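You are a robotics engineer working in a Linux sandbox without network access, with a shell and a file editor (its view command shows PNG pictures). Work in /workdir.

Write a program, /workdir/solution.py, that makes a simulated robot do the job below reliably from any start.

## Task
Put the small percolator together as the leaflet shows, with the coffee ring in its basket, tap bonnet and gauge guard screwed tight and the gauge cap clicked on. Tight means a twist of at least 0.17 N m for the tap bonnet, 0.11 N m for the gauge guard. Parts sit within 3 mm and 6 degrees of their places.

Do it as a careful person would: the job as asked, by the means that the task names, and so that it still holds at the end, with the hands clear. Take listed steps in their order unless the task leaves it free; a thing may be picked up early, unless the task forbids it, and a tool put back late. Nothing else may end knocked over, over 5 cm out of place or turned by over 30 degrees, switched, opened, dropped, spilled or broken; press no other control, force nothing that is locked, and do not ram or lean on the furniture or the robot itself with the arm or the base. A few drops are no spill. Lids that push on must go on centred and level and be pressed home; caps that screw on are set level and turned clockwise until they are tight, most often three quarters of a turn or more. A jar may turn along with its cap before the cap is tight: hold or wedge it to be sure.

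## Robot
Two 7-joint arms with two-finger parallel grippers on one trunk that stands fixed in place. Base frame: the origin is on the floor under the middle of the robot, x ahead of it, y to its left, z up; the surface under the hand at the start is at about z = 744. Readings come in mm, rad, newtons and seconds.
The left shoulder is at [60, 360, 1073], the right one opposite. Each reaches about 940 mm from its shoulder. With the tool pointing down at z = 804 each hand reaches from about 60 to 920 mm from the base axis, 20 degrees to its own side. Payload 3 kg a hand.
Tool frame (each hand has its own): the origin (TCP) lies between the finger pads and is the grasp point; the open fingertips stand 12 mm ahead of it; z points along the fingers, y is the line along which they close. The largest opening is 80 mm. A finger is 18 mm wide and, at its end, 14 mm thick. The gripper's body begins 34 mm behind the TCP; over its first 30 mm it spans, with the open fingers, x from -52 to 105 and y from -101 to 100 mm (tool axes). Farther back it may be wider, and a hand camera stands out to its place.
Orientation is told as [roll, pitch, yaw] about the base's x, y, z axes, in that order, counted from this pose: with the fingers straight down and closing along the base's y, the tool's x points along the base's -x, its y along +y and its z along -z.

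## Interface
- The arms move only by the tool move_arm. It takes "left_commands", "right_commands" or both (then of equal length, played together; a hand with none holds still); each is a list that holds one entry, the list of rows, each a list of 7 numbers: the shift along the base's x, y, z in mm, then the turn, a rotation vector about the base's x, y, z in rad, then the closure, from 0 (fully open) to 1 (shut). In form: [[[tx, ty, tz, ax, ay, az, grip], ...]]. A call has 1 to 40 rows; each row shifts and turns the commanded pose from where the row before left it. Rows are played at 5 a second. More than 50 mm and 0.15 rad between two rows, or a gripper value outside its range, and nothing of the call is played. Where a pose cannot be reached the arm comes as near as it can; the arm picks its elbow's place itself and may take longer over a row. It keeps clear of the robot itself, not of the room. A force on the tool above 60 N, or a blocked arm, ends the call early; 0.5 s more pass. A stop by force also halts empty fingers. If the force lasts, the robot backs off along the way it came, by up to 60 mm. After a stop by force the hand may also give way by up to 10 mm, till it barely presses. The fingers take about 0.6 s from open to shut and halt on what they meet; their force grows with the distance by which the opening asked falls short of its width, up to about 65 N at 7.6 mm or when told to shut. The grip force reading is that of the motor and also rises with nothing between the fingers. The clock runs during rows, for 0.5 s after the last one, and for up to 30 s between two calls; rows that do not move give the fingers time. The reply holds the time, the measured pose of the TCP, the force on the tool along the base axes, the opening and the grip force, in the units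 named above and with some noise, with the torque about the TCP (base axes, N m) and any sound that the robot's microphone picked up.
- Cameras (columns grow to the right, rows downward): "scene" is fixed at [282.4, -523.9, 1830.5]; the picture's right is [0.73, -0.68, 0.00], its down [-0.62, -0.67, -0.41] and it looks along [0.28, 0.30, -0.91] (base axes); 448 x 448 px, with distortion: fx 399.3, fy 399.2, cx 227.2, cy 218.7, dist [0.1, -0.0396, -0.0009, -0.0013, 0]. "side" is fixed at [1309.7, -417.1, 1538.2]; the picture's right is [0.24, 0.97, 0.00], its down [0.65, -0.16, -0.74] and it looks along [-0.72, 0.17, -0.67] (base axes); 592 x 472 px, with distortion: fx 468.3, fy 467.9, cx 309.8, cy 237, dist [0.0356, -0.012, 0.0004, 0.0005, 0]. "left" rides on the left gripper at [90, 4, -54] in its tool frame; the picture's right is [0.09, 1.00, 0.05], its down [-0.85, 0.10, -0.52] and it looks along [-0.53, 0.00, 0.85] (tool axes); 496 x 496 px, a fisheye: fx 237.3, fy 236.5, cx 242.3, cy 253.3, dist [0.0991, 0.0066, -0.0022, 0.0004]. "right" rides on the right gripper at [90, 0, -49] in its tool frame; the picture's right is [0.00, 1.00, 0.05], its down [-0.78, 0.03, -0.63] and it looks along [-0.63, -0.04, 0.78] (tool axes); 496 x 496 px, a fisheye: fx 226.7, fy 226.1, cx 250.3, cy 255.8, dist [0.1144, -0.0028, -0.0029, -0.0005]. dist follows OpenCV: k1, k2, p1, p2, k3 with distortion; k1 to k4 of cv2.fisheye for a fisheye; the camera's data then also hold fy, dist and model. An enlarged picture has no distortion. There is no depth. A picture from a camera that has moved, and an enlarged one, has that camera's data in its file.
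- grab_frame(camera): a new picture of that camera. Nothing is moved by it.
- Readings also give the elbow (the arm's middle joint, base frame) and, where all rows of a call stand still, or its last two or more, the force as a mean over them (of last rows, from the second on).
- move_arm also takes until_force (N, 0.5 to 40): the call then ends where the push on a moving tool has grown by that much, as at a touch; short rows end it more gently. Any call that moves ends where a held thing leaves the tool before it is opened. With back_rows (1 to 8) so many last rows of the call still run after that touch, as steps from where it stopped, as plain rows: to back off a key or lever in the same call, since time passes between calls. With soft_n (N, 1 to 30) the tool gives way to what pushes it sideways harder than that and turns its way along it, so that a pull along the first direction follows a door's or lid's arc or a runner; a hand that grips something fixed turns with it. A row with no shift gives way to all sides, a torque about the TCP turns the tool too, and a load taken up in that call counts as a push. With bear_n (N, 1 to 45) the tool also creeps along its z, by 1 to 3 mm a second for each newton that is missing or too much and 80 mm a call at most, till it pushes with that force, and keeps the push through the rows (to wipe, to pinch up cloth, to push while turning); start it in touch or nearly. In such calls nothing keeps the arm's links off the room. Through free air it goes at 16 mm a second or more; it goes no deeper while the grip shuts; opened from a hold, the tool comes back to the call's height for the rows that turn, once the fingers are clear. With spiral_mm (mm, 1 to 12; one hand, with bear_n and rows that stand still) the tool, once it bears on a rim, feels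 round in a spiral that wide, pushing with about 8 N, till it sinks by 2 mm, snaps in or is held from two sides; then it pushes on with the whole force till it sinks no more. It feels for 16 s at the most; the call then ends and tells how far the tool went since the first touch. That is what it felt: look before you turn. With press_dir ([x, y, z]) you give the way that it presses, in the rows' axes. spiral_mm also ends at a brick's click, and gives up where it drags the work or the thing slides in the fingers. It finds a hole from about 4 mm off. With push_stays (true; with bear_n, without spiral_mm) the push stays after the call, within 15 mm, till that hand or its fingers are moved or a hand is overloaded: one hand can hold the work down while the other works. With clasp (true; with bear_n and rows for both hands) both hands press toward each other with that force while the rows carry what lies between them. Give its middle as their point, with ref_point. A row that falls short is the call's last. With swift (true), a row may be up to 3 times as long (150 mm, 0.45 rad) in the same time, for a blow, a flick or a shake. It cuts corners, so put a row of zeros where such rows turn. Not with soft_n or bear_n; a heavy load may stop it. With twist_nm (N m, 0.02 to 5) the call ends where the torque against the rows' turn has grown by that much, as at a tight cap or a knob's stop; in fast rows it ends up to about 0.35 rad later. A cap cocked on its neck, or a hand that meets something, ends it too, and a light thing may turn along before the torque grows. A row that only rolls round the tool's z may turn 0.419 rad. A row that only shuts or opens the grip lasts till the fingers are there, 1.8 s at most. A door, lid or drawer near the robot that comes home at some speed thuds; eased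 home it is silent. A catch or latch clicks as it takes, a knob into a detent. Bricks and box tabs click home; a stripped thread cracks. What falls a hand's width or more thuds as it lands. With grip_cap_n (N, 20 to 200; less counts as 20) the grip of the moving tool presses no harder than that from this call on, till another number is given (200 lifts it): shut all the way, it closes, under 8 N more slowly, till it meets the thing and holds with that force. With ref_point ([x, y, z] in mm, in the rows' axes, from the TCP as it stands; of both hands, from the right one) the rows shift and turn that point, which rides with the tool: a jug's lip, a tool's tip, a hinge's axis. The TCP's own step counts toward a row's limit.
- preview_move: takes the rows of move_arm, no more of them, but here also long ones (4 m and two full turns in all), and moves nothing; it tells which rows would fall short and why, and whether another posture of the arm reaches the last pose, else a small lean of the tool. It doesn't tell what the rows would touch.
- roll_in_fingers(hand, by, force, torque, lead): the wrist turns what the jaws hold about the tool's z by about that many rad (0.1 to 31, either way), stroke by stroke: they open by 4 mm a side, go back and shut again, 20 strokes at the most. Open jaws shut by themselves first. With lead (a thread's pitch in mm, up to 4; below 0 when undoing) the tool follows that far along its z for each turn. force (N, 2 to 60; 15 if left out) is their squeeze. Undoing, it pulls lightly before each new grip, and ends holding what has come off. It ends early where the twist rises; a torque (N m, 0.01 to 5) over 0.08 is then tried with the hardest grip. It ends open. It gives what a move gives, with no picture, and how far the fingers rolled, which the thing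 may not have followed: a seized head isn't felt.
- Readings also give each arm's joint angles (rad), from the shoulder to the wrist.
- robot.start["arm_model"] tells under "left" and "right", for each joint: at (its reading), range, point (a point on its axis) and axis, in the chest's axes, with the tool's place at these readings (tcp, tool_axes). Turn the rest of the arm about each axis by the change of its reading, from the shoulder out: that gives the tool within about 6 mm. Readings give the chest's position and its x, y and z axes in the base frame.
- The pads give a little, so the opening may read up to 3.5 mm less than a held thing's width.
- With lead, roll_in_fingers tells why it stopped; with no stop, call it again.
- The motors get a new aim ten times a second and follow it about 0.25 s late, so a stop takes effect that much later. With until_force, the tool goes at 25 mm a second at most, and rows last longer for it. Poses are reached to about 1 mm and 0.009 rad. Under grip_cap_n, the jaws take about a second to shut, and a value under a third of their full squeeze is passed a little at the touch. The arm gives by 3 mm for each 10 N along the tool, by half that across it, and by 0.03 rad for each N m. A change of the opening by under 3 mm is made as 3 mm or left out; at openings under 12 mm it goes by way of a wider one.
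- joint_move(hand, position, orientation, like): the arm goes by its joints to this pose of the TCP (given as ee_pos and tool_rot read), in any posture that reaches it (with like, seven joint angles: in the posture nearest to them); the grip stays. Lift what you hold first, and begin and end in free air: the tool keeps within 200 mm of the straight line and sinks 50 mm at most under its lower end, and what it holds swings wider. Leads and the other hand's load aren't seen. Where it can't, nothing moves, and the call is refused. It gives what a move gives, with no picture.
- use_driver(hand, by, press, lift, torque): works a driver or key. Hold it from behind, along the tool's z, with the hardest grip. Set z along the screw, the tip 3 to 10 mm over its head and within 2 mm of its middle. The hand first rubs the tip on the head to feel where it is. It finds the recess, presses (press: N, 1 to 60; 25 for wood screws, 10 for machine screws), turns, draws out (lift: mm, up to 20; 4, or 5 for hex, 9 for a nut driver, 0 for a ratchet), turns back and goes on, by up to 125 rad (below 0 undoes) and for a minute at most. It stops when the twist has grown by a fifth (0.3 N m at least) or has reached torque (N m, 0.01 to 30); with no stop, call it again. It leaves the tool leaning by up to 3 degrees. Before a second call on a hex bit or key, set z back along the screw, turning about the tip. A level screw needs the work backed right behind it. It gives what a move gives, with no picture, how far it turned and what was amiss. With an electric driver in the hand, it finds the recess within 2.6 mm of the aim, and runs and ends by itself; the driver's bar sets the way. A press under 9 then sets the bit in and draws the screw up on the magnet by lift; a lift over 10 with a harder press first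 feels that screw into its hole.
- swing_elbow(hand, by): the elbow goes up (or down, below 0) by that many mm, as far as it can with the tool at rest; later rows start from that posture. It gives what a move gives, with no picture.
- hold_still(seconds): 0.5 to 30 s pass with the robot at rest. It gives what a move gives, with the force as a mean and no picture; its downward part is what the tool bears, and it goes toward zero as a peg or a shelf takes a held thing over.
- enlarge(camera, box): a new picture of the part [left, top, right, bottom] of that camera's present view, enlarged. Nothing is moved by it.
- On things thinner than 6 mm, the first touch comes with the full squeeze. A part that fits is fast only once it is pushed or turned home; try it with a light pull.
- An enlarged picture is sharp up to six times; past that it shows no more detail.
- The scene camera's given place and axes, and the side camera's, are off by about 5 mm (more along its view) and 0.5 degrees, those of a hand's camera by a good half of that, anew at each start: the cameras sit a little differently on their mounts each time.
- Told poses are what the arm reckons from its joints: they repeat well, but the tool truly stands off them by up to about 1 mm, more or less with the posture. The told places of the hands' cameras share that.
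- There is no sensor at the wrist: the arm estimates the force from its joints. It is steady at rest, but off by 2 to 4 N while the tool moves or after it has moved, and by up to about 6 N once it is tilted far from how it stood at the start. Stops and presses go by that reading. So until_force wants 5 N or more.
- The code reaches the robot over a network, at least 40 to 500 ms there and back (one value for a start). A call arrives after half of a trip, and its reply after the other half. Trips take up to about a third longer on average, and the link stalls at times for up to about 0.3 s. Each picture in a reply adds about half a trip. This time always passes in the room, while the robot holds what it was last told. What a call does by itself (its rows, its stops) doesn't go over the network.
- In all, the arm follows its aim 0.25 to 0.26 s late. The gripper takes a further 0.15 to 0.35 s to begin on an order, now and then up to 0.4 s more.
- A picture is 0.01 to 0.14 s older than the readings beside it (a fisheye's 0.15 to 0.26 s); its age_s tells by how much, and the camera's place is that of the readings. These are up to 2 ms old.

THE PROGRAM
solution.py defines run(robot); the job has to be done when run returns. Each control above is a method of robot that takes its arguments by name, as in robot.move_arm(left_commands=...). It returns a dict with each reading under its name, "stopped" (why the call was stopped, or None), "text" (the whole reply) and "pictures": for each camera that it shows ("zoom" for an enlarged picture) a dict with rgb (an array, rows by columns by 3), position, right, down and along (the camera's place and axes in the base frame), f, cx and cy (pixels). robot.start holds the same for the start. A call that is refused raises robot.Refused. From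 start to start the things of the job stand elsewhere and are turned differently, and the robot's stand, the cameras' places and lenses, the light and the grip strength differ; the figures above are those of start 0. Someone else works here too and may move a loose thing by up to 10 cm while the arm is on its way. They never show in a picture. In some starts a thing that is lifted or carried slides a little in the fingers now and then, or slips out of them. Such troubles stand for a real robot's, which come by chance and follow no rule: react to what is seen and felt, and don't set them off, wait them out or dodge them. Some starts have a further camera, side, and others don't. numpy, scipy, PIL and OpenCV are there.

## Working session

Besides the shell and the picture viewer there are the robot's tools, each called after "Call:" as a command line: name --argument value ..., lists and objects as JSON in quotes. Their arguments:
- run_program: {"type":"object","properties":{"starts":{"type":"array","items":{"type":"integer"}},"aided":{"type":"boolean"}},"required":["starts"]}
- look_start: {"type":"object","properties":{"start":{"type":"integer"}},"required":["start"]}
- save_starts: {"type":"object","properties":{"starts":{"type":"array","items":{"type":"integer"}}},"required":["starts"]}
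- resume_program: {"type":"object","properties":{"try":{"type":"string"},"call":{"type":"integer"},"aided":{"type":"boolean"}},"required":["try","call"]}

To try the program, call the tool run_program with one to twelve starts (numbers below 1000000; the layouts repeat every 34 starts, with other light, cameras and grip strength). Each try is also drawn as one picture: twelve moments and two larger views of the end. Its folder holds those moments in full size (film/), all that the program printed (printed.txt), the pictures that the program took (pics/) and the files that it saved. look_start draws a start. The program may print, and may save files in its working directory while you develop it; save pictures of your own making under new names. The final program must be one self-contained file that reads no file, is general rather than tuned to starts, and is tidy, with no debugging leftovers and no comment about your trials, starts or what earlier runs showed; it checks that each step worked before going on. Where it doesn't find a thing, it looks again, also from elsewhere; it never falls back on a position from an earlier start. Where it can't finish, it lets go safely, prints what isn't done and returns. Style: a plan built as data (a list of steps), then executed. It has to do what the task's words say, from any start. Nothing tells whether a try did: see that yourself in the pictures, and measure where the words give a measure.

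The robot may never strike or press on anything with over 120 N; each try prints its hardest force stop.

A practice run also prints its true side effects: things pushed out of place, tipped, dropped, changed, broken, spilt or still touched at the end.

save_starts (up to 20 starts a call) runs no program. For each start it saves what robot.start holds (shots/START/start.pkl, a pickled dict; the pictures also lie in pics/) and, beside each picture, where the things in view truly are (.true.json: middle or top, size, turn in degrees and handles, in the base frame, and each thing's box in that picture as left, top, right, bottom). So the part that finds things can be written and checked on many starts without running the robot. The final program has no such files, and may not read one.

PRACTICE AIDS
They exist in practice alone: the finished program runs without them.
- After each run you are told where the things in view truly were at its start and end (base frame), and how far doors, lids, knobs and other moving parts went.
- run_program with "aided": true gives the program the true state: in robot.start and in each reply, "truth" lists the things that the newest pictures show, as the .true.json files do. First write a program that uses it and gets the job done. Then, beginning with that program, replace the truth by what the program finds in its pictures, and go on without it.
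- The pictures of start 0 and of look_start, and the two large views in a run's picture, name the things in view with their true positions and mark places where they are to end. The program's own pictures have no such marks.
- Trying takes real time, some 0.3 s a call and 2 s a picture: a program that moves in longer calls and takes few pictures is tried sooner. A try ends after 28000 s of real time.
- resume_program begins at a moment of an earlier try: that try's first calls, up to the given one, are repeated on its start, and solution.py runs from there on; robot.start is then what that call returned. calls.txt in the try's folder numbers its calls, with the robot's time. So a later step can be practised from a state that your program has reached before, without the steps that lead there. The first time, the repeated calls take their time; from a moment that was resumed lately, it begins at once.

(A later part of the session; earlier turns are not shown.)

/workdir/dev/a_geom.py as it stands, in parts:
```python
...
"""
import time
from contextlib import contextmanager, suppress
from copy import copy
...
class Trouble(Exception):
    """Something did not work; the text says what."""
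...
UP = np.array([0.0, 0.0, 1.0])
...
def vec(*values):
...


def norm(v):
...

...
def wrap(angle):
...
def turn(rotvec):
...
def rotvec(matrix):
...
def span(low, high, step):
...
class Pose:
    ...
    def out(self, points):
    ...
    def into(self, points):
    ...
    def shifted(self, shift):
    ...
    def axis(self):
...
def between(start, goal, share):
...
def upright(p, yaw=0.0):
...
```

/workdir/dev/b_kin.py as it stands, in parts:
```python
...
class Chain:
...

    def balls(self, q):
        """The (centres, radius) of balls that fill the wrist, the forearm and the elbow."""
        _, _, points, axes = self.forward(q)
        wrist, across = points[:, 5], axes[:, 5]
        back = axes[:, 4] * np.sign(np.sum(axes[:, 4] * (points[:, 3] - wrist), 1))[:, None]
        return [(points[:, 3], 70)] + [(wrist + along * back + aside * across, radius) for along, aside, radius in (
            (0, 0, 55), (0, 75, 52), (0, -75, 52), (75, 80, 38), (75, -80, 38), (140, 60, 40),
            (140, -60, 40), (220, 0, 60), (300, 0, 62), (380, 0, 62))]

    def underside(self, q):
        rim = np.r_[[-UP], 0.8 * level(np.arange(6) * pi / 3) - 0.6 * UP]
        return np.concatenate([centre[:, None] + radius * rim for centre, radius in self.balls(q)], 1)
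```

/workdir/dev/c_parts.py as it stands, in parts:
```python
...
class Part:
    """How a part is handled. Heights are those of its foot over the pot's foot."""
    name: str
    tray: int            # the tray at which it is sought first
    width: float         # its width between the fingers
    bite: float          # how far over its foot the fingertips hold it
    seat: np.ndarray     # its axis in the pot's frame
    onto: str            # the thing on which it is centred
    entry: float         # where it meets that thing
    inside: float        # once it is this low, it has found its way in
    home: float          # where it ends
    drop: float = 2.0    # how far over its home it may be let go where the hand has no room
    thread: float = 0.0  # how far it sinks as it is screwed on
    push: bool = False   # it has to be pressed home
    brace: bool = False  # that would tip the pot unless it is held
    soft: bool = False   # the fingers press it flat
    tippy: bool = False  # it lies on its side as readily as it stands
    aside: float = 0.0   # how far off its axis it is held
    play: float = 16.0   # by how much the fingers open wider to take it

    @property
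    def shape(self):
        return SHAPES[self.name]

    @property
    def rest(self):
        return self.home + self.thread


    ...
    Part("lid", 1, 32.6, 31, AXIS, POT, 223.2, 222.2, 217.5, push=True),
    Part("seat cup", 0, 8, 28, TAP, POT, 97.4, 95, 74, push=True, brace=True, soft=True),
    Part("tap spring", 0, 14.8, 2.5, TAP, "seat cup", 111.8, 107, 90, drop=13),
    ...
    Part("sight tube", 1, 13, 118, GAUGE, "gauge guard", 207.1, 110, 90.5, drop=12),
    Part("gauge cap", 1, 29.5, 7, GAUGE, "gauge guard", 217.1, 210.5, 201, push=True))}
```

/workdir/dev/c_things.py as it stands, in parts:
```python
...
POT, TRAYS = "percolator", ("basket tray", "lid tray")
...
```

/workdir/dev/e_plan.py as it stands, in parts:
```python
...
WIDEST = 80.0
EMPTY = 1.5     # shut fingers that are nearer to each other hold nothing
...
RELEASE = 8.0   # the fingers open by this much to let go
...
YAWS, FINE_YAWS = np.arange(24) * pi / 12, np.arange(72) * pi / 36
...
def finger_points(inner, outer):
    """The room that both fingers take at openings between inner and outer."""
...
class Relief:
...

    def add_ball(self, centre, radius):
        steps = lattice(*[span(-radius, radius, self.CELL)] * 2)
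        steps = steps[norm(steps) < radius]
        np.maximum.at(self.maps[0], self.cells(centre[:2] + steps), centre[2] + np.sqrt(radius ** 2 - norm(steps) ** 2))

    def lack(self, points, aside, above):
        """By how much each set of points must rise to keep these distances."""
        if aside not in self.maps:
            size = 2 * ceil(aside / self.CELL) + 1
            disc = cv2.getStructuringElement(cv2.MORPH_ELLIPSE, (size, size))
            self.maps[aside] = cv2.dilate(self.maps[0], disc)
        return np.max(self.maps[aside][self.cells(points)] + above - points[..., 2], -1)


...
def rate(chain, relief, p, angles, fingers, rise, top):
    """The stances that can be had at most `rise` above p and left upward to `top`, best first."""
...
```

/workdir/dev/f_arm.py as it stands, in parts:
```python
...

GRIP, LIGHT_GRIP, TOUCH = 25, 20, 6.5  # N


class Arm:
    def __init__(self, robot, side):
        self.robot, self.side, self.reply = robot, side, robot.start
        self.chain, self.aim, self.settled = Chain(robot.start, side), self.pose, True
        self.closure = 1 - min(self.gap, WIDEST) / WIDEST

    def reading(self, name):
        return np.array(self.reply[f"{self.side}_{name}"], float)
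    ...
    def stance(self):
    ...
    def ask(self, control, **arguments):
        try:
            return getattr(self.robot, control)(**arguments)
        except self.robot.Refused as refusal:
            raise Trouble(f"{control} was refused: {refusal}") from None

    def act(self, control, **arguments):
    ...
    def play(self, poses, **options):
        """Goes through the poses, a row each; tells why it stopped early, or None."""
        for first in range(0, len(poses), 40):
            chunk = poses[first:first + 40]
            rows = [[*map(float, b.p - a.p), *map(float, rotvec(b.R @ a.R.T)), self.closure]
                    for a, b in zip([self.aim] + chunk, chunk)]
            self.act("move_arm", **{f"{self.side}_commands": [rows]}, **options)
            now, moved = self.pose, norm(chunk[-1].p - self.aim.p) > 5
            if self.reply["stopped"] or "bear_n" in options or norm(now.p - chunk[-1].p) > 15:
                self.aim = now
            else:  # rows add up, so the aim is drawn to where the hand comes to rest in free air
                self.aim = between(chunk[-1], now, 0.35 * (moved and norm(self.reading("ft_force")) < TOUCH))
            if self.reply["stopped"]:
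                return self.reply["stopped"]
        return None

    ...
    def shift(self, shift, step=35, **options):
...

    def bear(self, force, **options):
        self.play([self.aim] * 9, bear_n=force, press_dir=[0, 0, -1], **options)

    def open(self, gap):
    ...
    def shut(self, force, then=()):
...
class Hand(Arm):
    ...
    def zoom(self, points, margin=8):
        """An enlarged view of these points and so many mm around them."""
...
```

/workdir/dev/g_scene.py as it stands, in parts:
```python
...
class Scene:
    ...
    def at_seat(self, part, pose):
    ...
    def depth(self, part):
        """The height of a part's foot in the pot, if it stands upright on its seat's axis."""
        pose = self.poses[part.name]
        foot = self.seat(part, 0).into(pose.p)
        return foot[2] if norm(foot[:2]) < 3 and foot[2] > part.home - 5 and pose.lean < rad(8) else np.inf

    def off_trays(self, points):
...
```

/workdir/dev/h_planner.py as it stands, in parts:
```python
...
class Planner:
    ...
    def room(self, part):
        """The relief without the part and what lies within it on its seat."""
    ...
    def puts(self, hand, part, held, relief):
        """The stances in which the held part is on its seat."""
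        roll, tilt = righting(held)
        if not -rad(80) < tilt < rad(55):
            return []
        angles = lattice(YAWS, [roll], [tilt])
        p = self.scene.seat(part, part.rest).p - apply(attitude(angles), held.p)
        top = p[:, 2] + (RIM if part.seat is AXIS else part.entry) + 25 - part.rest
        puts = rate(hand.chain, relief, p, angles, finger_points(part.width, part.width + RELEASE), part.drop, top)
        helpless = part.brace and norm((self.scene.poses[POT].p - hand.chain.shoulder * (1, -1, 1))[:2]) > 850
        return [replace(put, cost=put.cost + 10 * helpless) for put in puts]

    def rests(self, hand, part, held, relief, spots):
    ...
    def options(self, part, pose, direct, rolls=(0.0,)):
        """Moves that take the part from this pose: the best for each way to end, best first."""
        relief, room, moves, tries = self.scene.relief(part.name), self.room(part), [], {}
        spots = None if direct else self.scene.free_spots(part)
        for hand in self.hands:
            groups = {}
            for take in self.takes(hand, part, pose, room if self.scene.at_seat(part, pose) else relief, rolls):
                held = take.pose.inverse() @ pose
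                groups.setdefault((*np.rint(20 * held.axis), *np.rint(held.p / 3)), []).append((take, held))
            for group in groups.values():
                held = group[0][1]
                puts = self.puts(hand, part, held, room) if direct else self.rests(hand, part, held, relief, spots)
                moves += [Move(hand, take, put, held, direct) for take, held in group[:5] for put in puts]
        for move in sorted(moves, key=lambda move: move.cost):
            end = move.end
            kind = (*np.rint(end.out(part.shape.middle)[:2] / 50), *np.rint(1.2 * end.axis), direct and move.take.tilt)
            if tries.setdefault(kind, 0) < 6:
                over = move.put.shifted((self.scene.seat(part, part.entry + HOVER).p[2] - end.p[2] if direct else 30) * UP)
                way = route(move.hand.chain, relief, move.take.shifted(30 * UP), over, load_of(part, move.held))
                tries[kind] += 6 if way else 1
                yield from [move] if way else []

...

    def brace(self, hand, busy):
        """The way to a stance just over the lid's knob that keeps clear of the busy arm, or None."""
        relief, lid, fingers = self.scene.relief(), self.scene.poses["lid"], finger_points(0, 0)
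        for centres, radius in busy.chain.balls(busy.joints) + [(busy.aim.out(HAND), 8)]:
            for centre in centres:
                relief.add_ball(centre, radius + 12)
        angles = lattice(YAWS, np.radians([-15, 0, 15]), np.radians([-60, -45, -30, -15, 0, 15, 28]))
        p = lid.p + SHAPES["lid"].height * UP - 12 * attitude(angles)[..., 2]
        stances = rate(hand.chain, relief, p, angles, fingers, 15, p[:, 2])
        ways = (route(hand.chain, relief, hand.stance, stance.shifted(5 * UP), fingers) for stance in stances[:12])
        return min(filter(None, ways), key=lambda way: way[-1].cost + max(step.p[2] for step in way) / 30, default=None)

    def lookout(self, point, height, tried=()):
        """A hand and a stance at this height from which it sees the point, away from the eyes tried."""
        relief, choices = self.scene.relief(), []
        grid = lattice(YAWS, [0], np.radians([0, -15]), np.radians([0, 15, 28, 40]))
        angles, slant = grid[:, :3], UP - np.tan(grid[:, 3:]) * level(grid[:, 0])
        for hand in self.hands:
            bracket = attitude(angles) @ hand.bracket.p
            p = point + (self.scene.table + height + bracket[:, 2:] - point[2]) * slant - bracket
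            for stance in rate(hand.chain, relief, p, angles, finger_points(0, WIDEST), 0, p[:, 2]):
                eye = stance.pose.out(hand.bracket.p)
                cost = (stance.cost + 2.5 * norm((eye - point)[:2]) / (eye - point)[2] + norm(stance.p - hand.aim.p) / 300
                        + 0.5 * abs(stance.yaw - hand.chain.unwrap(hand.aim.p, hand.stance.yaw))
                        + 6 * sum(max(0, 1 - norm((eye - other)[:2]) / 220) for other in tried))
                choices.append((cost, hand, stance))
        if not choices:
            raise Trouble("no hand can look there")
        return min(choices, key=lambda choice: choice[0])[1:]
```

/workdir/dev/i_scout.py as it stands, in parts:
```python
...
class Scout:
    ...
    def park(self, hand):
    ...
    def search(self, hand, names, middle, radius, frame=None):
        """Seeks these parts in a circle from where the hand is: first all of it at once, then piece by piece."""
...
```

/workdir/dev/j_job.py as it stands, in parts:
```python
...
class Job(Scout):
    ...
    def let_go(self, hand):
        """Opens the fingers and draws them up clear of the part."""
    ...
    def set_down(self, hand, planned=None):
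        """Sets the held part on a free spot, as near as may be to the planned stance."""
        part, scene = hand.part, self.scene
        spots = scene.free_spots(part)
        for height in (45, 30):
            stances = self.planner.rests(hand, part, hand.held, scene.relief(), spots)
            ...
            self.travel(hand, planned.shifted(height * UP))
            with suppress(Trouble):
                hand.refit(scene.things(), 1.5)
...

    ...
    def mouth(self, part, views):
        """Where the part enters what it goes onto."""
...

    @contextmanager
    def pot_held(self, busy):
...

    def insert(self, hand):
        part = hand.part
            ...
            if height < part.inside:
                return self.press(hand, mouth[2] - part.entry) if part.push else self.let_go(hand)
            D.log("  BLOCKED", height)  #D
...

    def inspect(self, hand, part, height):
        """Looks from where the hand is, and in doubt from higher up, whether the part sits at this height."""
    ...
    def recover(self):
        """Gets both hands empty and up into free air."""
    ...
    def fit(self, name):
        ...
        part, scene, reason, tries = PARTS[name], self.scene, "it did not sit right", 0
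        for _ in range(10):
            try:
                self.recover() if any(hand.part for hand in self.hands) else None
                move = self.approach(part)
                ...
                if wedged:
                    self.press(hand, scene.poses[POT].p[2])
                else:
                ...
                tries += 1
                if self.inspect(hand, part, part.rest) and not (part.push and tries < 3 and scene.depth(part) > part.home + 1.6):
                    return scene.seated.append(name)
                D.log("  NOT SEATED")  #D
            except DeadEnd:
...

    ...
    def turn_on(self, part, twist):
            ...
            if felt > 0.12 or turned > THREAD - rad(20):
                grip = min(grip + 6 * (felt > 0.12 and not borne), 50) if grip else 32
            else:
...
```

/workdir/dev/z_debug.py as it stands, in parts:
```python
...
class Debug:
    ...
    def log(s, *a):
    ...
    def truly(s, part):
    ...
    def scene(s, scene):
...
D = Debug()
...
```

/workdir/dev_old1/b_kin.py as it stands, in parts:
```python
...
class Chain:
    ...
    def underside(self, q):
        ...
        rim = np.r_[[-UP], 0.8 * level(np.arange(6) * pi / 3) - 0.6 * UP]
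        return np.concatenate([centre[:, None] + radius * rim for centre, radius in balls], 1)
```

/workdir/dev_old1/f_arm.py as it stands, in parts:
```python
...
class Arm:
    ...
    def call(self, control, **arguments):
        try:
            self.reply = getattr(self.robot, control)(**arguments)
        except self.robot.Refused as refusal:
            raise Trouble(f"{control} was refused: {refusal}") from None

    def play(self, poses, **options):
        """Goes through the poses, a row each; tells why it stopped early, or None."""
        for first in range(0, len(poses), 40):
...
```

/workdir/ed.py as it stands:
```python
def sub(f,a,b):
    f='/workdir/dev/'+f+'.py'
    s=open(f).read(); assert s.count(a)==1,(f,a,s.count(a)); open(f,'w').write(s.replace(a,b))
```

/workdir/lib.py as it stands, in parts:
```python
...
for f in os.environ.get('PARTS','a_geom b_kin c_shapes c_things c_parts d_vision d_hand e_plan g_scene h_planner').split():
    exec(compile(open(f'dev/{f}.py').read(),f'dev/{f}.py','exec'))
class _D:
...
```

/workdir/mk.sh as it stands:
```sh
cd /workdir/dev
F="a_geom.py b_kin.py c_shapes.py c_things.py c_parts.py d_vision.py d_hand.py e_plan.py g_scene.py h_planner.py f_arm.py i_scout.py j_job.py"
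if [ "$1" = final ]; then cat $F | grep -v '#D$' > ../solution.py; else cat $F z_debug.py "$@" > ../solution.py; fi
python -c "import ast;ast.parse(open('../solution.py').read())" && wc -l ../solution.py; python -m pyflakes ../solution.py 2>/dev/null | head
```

```bash
cd /workdir && SIZE=300 CROP=70 python3 dbg.py 020_start43:143,145,148,150 && cat dev/d_vision.py
```

```text
# ---------------------------------------------------------------- vision

RANDOM = np.random.default_rng(0)
FAINT, SEEN, SURE = 0.3, 0.48, 0.6  # grades of how well a picture bears out a shape


class View:
    """A picture with its camera; `covers` are the (shape, pose) pairs that block its sight."""

    def __init__(self, picture, mount=ORIGIN, covers=()):
        axes = np.c_[picture["right"], picture["down"], picture["along"]]
        self.camera = Pose(np.array(picture["position"], float), Rotation.from_matrix(axes).as_matrix()) @ mount
        self.eye, self.rgb, self.covers = self.camera.p, picture["rgb"], list(covers)
        self.focal, self.centre = vec(picture["f"], picture.get("fy", picture["f"])), vec(picture["cx"], picture["cy"])
        self.fisheye, self.dist = picture.get("model") == "fisheye", picture.get("dist")
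        self.size, self.fields, self.tool = np.array(self.rgb.shape[1::-1]), {}, None

    def project(self, points):
        x, y, z = np.moveaxis(self.camera.into(points).astype(np.float32), -1, 0)
        if self.fisheye:
            r = np.hypot(x, y) + 1e-6
            angle = np.arctan2(r, z).clip(0, 1.4)
            scale = angle * np.polyval(np.float32([*self.dist[::-1], 1]), angle * angle) / r
        else:
            scale = 1 / z.clip(1)
            if self.dist is not None:
                square = ((x * x + y * y) * scale * scale).clip(0, 1)
                scale *= 1 + square * (float(self.dist[0]) + square * float(self.dist[1]))
        return np.stack([x * scale, y * scale], -1) * np.float32(self.focal) + np.float32(self.centre)

    def shows(self, points, things=()):
        """Which points lie in the picture and behind none of the covers and things."""
        shown = (np.abs(self.project(points) - self.size / 2) < self.size / 2 - 3).all(1)
        shown &= unit(points - self.eye) @ self.camera.axis > 0.5
        for shape, pose in self.covers + list(things):
            shown[shown] = ~shape.hides(pose.into(self.eye), pose.into(points[shown]))
        return shown

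    def scale(self, point):
        """Pixels to the mm at this point."""
        return self.focal[0] / max(norm(point - self.eye), 30)

    @cached_property
    def colours(self):
        """For each colour a map, from 0 to 1, of where it shows."""
        r, g, b = np.log(np.moveaxis(self.rgb, 2, 0) + np.float32(8))
        yellow, bright = (r + g) / 2 - b, self.rgb.max(2) / np.float32(np.percentile(self.rgb.max(2), 80) + 1)
        margins = {"blue": [b - r - 0.15], "warm": [r - b - 0.12], "red": [r - g - 0.34],
                   "gold": [yellow - 0.28, 0.55 - r + g], "black": [0.55 - bright, yellow + 0.25],
                   "grey": [0.25 - np.abs(yellow - 0.03), bright - 0.35]}
        return {colour: (0.5 + 5 * np.min(margin, 0)).clip(0, 1) for colour, margin in margins.items()}

    def colour(self, colour, points):
        return cv2.remap(self.colours[colour], self.project(points), None, cv2.INTER_LINEAR)

    @cached_property
    def contours(self):
        """At each edge pixel, the edge's direction as a doubled angle, weighted by its strength."""
        image = cv2.GaussianBlur(np.sqrt(self.rgb.astype(np.float32) + 6), (0, 0), 0.9)
        dx, dy = cv2.Scharr(image, -1, 1, 0), cv2.Scharr(image, -1, 0, 1)
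        doubled = np.sum((dx + 1j * dy) ** 2, 2)
        slope = np.sqrt(doubled)
        slope /= max(np.percentile(np.abs(slope[self.rgb.max(2) > 12]), 30), 0.5)
        edges = cv2.Canny(np.int16(30 * slope.real), np.int16(30 * slope.imag), 70, 130, L2gradient=True) > 0
        crisp = cv2.morphologyEx(np.abs(slope), cv2.MORPH_TOPHAT, np.ones((7, 7))) / 4.5
        doubled *= edges * crisp ** 3 / (1 + crisp ** 3) / (np.abs(doubled) + 1e-6)
        return np.dstack([doubled.real, doubled.imag]).astype(np.float32)

    def field(self, blur):
        grade = round(2 * np.log2(np.clip(blur, 1, 20)))
        if grade not in self.fields:
            blur = 2 ** (grade / 2)
            spread = cv2.GaussianBlur(self.contours, (0, 0), blur) * np.float32(2.6 * blur)
            self.fields[grade] = spread / np.maximum(np.hypot(spread[..., :1], spread[..., 1:]), 1)
        return self.fields[grade]

    def match(self, points, tangents, blur):
        """From -1 to 1: how well the picture's edges bear out each of these rows of edge points."""
        at = self.project(points)
        dx, dy = np.moveaxis(self.project(points + tangents) - at, -1, 0)
        seen = cv2.remap(self.field(blur), at, None, cv2.INTER_LINEAR)
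        return (seen[..., 0] * (dy * dy - dx * dx) - 2 * seen[..., 1] * dx * dy) / (dx * dx + dy * dy + 1e-9)


@dataclass(frozen=True)
class Fit:
    pose: Pose
    match: float  # the share of the edges in sight that the pictures bear out
    sight: float  # the share of the edges that are in sight
    count: int = 0       # their number
    colour: float = 1.0  # less than 1 if the shape's colours do not show

    def likeness(self, weight):
        """The match, with this weight given to the colours."""
        return self.match * (1 - weight * (1 - self.colour))


def best_of(fits, weight=0.0):
    return max(fits, key=lambda fit: fit.likeness(weight), default=Fit(ORIGIN, 0.0, 0.0))


def edges_in_sight(shape, pose, view, things):
    points, tangents = shape.edges(pose.into(view.eye))
    shown = view.shows(pose.out(points), things)
    return points[shown], tangents[shown], shown.mean() if len(shown) else 0.0


class Fitting:
    """Seeks the pose near a guess at which a shape's edges lie on those of the views.

    `doubt` tells how far it may shift along and turn about each axis of the frame `about`.
    A change holds these six amounts as multiples of the doubt."""

    def __init__(self, shape, guess, views, doubt, things=(), about=None):
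        self.shape, self.views, self.things, self.doubt = shape, views, things, np.array(doubt, float)
        self.about = about or Pose(guess.out(shape.middle))
        self.within = self.about.inverse() @ guess

    def pose(self, change):
        change = change * self.doubt
        return self.about @ Pose(change[:3], turn(change[3:])) @ self.within

    def gather(self, change):
        """Takes the edges in sight, and how far a change moves each of them across the picture."""
        pose, self.edges, self.sight, self.count, effects = self.pose(change), [], 0.0, 0, []
        for view in self.views:
            points, tangents, share = edges_in_sight(self.shape, pose, view, self.things)
            if len(points) > 8:
                every, self.sight, self.count = ceil(len(points) / 200), max(self.sight, share), self.count + len(points)
                points, tangents = points[::every], tangents[::every]
                across = unit(np.cross(tangents, points - pose.into(view.eye)))
                self.edges.append((view, points, tangents, across, view.scale(pose.out(points).mean(0))))
                across = across @ pose.R.T @ self.about.R
                effects.append(np.c_[across, np.cross(self.about.into(pose.out(points)), across)] * self.doubt)
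        self.effect = np.concatenate(effects) if effects else None
        return bool(effects)

    def matches(self, changes, blur):
        changes = changes * self.doubt
        R = self.about.R @ turn(changes[:, 3:])
        p, R = self.about.out(changes[:, :3]) + R @ self.within.p, (R @ self.within.R).transpose(0, 2, 1)
        return np.concatenate([view.match(p[:, None] + points @ R, tangents @ R, blur * scale)
                               for view, points, tangents, _, scale in self.edges], 1)

    def polish(self, change):
        """Draws each edge to the nearest one in its picture."""
        pose, steps, weights, misses = self.pose(change), span(-3, 3, 0.5)[:, None], [], []
        for view, points, tangents, across, scale in self.edges:
            width = max(self.shape.rough, 1 / scale)
            seen = view.match(pose.out(points + width * steps[..., None] * across), tangents @ pose.R.T, width * scale / 2)
            seen = seen.clip(1e-3) ** 2 * np.exp(-steps ** 2 / 4)
            weights.append(0.15 * np.sqrt(seen.max(0)) / width ** 2)
            misses.append(width * np.sum(seen * steps, 0) / seen.sum(0))
        pull, hold = self.effect.T * np.concatenate(weights), 2 / (2 + change ** 2)
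        return change + np.linalg.solve(pull @ self.effect + np.diag(hold), pull @ np.concatenate(misses) - hold * change)

    def coloured(self, pose):
        shares = [1.0]
        for colour, points in self.shape.spots:
            points, seen = pose.out(points), []
            for view in self.views:
                shown = view.shows(points + 13 * unit(view.eye - points), [*self.things, (self.shape, pose)])
                seen += list(view.colour(colour, points[None])[0][shown])
            shares += [np.mean(seen) / 0.5] if len(seen) > 2 else []
        return min(shares)

    def solve(self, reach):
        """`reach` is how far off the edges may be; a random search narrows down from there."""
        best = np.zeros((1, 6))
        for stage, radius in enumerate(np.geomspace(reach, 0.4, 3 + ceil(2.2 * np.log(reach / 0.4)))):
            if stage % 3 == 0 and not self.gather(best[0]):
                return Fit(self.pose(best[0]), 0.0, 0.0)
            firmness = self.effect.T @ self.effect * 4 / len(self.effect) / radius ** 2 + np.eye(6) * reach / radius
            jumps = RANDOM.multivariate_normal(np.zeros(6), np.linalg.inv(firmness), 90 if stage else 300)
            parents = np.r_[best, np.zeros((1, 6))]
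            changes = np.r_[parents, np.resize(parents, jumps.shape) + jumps]
            match = self.matches(changes, max(self.shape.rough, 0.35 * radius)).mean(1)
            best = changes[np.argsort(0.012 * np.log1p(changes ** 2).sum(1) - match)[:7]]
        change = best[0]
        for _ in range(5):
            change = self.polish(change)
        match = float(self.matches(change[None], self.shape.rough).mean())
        return Fit(self.pose(change), match, self.sight, self.count, self.coloured(self.pose(change)))


def scan(shape, places, rests, views, blur, count):
    """The best few of all the poses made of one of the places and one of the rests."""
    total = np.zeros((len(rests), len(places)))
    for view in views:
        known = {}
        for row, rest in zip(total, rests):
            middles = places + rest.out(shape.middle)
            eyes = (view.eye - middles) @ rest.R
            keys = np.rint(np.c_[5 * unit(eyes), 2 * np.log(norm(eyes))]) @ (1, 16, 256, 4096)
            for key in np.unique(keys):
                group = np.flatnonzero(keys == key)[:30000]
                if key not in known:
                    points, tangents = shape.edges(shape.middle + eyes[group].mean(0))
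                    some = np.linspace(0, len(points) - 1, 48).astype(int)
                    known[key] = points[some], tangents[some]
                points, tangents = known[key]
                row[group] += view.match(places[group, None] + rest.out(points), tangents @ rest.R.T,
                                         blur * view.scale(middles[group[0]])).mean(1)
                for colour, spots in shape.spots:
                    row[group] += view.colour(colour, places[group, None] + rest.out(spots)).mean(1).clip(0, 0.6)
    found = []
    for _ in range(min(count, total.size)):
        i, j = np.unravel_index(total.argmax(), total.shape)
        found.append(rests[i].shifted(places[j]))
        for row, rest in zip(total, rests):
            if np.trace(rest.R.T @ rests[i].R) > 2.4:
                row[norm(places - places[j]) < max(4 * blur, 0.4 * shape.radius)] = -9
    return found
```

View /workdir/v/dbg.png

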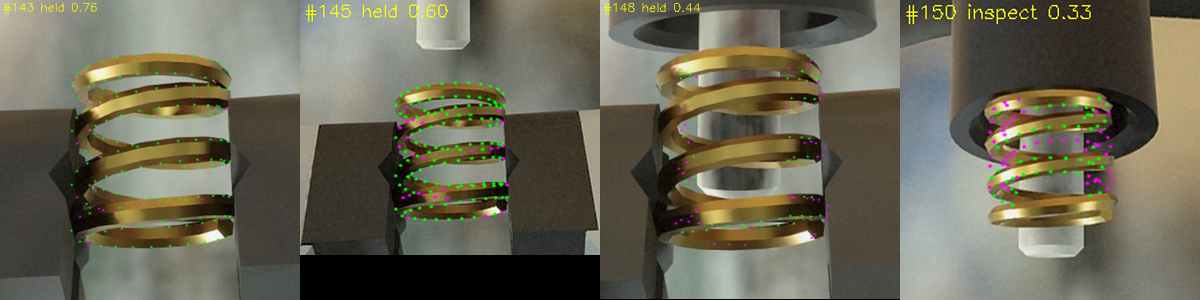

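```bash
cd /workdir && cp -r dev dev_old2 && python3 - <<'E'
from ed import sub
import re
def cut(f,a,b):
    s=open(f'dev/{f}.py').read(); i=s.index(a); j=s.index(b,i); open(f'dev/{f}.py','w').write(s[:i]+s[j:])
cut('h_planner','    def brace(','    def lookout(')
cut('e_plan','    def add_ball(','    def lack(')
cut('j_job','    @contextmanager','    def insert(')
sub('a_geom','contextmanager, suppress','suppress')
sub('d_vision','''        return self.about @ Pose(change[:3], turn(change[3:])) @ self.within
''','''        pose = self.about @ Pose(change[:3], turn(change[3:])) @ self.within
        return Pose(pose.p, turn(rotvec(pose.R)))
''')
sub('b_kin','''    def balls(self, q):
        """The (centres, radius) of balls that fill the wrist, the forearm and the elbow."""
''','''    def underside(self, q):
        """The low points of balls that fill the wrist, the forearm and the elbow."""
''')
sub('b_kin','        return [(points[:, 3], 70)]','        balls = [(points[:, 3], 70)]')
sub('b_kin','''
    def underside(self, q):
        rim''','''        rim''')
sub('b_kin','in self.balls(q)','in balls')
sub('c_parts','''    push: bool = False   # it has to be pressed home
    brace: bool = False  # that would tip the pot unless it is held
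    soft: bool = False   # the fingers press it flat
''','''    push: bool = False   # it has to be pressed home
    click: bool = False  # and clicks then
    soft: bool = False   # it is of rubber: the fingers press it flat, and it slides home when twisted
''')
sub('c_parts','push=True, brace=True, soft=True','push=True, soft=True')
sub('c_parts','201, push=True','201, push=True, click=True')
sub('h_planner','''        puts = rate(hand.chain, relief, p, angles, finger_points(part.width, part.width + RELEASE), part.drop, top)
        helpless = part.brace and norm((self.scene.poses[POT].p - hand.chain.shoulder * (1, -1, 1))[:2]) > 850
        return [replace(put, cost=put.cost + 10 * helpless) for put in puts]
''','''        return rate(hand.chain, relief, p, angles, finger_points(part.width, part.width + RELEASE), part.drop, top)

    def leeway(self, hand):
        """How far to either side the hand can turn the part that it holds on its seat."""
        turns = {round(wrap(put.yaw - hand.stance.yaw) / YAWS[1])
                 for put in self.puts(hand, hand.part, hand.held, self.room(hand.part))}
        return YAWS[1] * next((vec(low, low + 2) for low in (-1, 0, -2) if {low, low + 1, low + 2} <= turns), vec(-0.4, 0.4))
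''')
sub('f_arm','''GRIP, LIGHT_GRIP, TOUCH = 25, 20, 6.5  # N
''','''GRIP, LIGHT_GRIP, TOUCH = 25, 20, 6.5  # N
GIVE = 0.58  # the arm gives by so many mm for each N
''')
sub('f_arm','''        self.closure = 1 - min(self.gap, WIDEST) / WIDEST

''','''        self.closure, self.clicked = 1 - min(self.gap, WIDEST) / WIDEST, False

''')
sub('f_arm','''            return getattr(self.robot, control)(**arguments)
        except self.robot.Refused as refusal:
            raise Trouble(f"{control} was refused: {refusal}") from None
''','''            reply = getattr(self.robot, control)(**arguments)
        except self.robot.Refused as refusal:
            raise Trouble(f"{control} was refused: {refusal}") from None
        self.clicked |= bool(re.search("heard:.*(snap|click)", reply["text"]))
        return reply
''')
sub('a_geom','import time\n','import re\nimport time\n')
sub('f_arm','''            if self.reply["stopped"] or "bear_n" in options or norm(now.p - chunk[-1].p) > 15:
                self.aim = now
            else:  # rows add up, so the aim is drawn to where the hand comes to rest in free air
                self.aim = between(chunk[-1], now, 0.35 * (moved and norm(self.reading("ft_force")) < TOUCH))
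''','''            miss, free = norm(now.p - chunk[-1].p), moved and norm(self.reading("ft_force")) < TOUCH
            # Rows add up, so the aim is drawn to where the hand comes to rest in free air.
            self.aim = now if self.reply["stopped"] or miss > 15 else between(chunk[-1], now, free * np.clip(miss / 4, 0.35, 1))
''')
sub('f_arm','''    def bear(self, force, **options):
        self.play([self.aim] * 9, bear_n=force, press_dir=[0, 0, -1], **options)
''','''    def bear(self, force):
        """Presses straight down with this force."""
        self.play([self.aim] * 9, bear_n=min(force, 45), press_dir=[0, 0, -1], grip_cap_n=max(GRIP, 1.4 * force))
        if not self.reply["stopped"]:
            self.aim = self.aim.shifted((self.pose.p[2] - GIVE * self.reading("ft_force")[2] - self.aim.p[2]) * UP)
            if force > 45:
                self.shift(GIVE * (45 - force) * UP, 1)
''')
sub('j_job','''    def insert(self, hand):''','''    def twist_in(self, hand):
        """Works the held part home by turning it to and fro; a straight push would tip the pot."""
        part, foot, (low, high) = hand.part, (hand.pose @ hand.held).p, self.planner.leeway(hand)
        depth, within = foot[2] - self.scene.seat(part, part.home - 3).p[2], hand.aim.shifted(-foot)
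        yaws = np.r_[span(0, high, 0.135), span(high, low, 0.135), span(low, 0, 0.135)][1:]
        count = ceil(depth / (4.4 * (high - low))) * len(yaws)
        hand.shut(55)
        hand.play([upright(foot - depth * min(1, k / count) * UP, yaws[k % len(yaws)]) @ within
                   for k in range(count + len(yaws))], until_force=13)
        D.log("  twisted", np.degrees([low, high]), "to", (hand.pose @ hand.held).p[2] - self.scene.poses[POT].p[2], "F", hand.reading("ft_force"), "gap", hand.gap); hand.zoom((hand.pose @ hand.held).out(part.shape.cloud), 20); D.truly(part)  #D

    def press(self, hand):
        """Presses the held part harder and harder, till it clicks or sinks no more."""
        part, before = hand.part, np.inf
        for force in (18, 28, 36, 44, 51):
            hand.bear(force)
            short = (hand.pose @ hand.held).p[2] - self.scene.seat(part, part.home).p[2]
            D.log("  pressed", force, "short", short, "F", hand.reading("ft_force"), "gap", hand.gap)  #D
            if hand.clicked if part.click else short < 2.5 and force > 30 and before - short < 0.8:
                break
            before = short
        hand.shift((hand.pose.p[2] - hand.aim.p[2] - 1) * UP, 7)

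    def seat(self, hand):
        """Lets go of a part that has found its way in, after bringing it home if it takes a push."""
        if hand.part.push:
            self.twist_in(hand) if hand.part.soft else self.press(hand)
        self.let_go(hand)

    def insert(self, hand):''')
sub('j_job','return self.press(hand, mouth[2] - part.entry) if part.push else self.let_go(hand)','return self.seat(hand)')
sub('j_job','self.press(hand, scene.poses[POT].p[2])','self.seat(hand)')
sub('j_job','''        for _ in range(10):
            try:
                self.recover() if''','''        for hand in self.hands:
            hand.clicked = False
        for _ in range(10):
            try:
                self.recover() if''')
sub('j_job','''                if self.inspect(hand, part, part.rest) and not (part.push and tries < 3 and scene.depth(part) > part.home + 1.6):
                    return scene.seated.append(name)
''','''                if self.inspect(hand, part, part.rest) and (
                        any(hand.clicked for hand in self.hands) if part.click
                        else not part.push or tries > 2 or scene.depth(part) < part.home + 1.8):
                    return scene.seated.append(name)
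''')
sub('g_scene','''if it stands upright on its seat's axis."""
        pose = self.poses[part.name]
        foot = self.seat(part, 0).into(pose.p)
        return foot[2] if norm(foot[:2]) < 3 and foot[2] > part.home - 5 and pose.lean < rad(8) else np.inf
''','''if it is at its seat."""
        pose = self.poses[part.name]
        return pose.p[2] - self.poses[POT].p[2] if self.at_seat(part, pose) else np.inf
''')
sub('j_job','if grip else 32','if grip else 28')
E
grep -h "commanded pose now" runs/0*/printed.txt | head -2 | cut -c1-400; sh mk.sh
```

```text
1985 ../solution.py
```

```bash
cd /workdir && python3 - <<'E'
from ed import sub
sub('j_job','''            if hand.part:
                self.scene.last[hand.part.name] = hand.pose.p
                if hand.gap < EMPTY:
                    hand.part = None
''','''            if part := hand.part:
                self.scene.last[part.name] = hand.pose.p
                if hand.gap < EMPTY:
                    hand.part = None
                elif self.scene.depth(part, hand.pose @ hand.held) < part.inside:
                    self.let_go(hand)
''')
sub('g_scene','''    def depth(self, part):
        """The height of a part's foot in the pot, if it is at its seat."""
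        pose = self.poses[part.name]
''','''    def depth(self, part, pose=None):
        """The height of a part's foot in the pot, if it is at its seat."""
        pose = pose or self.poses[part.name]
''')
sub('j_job','''        for hand in self.hands:
            self.park(hand)
''','''        for hand in self.hands:
            with suppress(Trouble):
                self.park(hand)
''')
sub('z_debug','str(r["stopped"])[:110]','str(r["stopped"])[:300]')
E
sh mk.sh
```

```text
1988 ../solution.py
```

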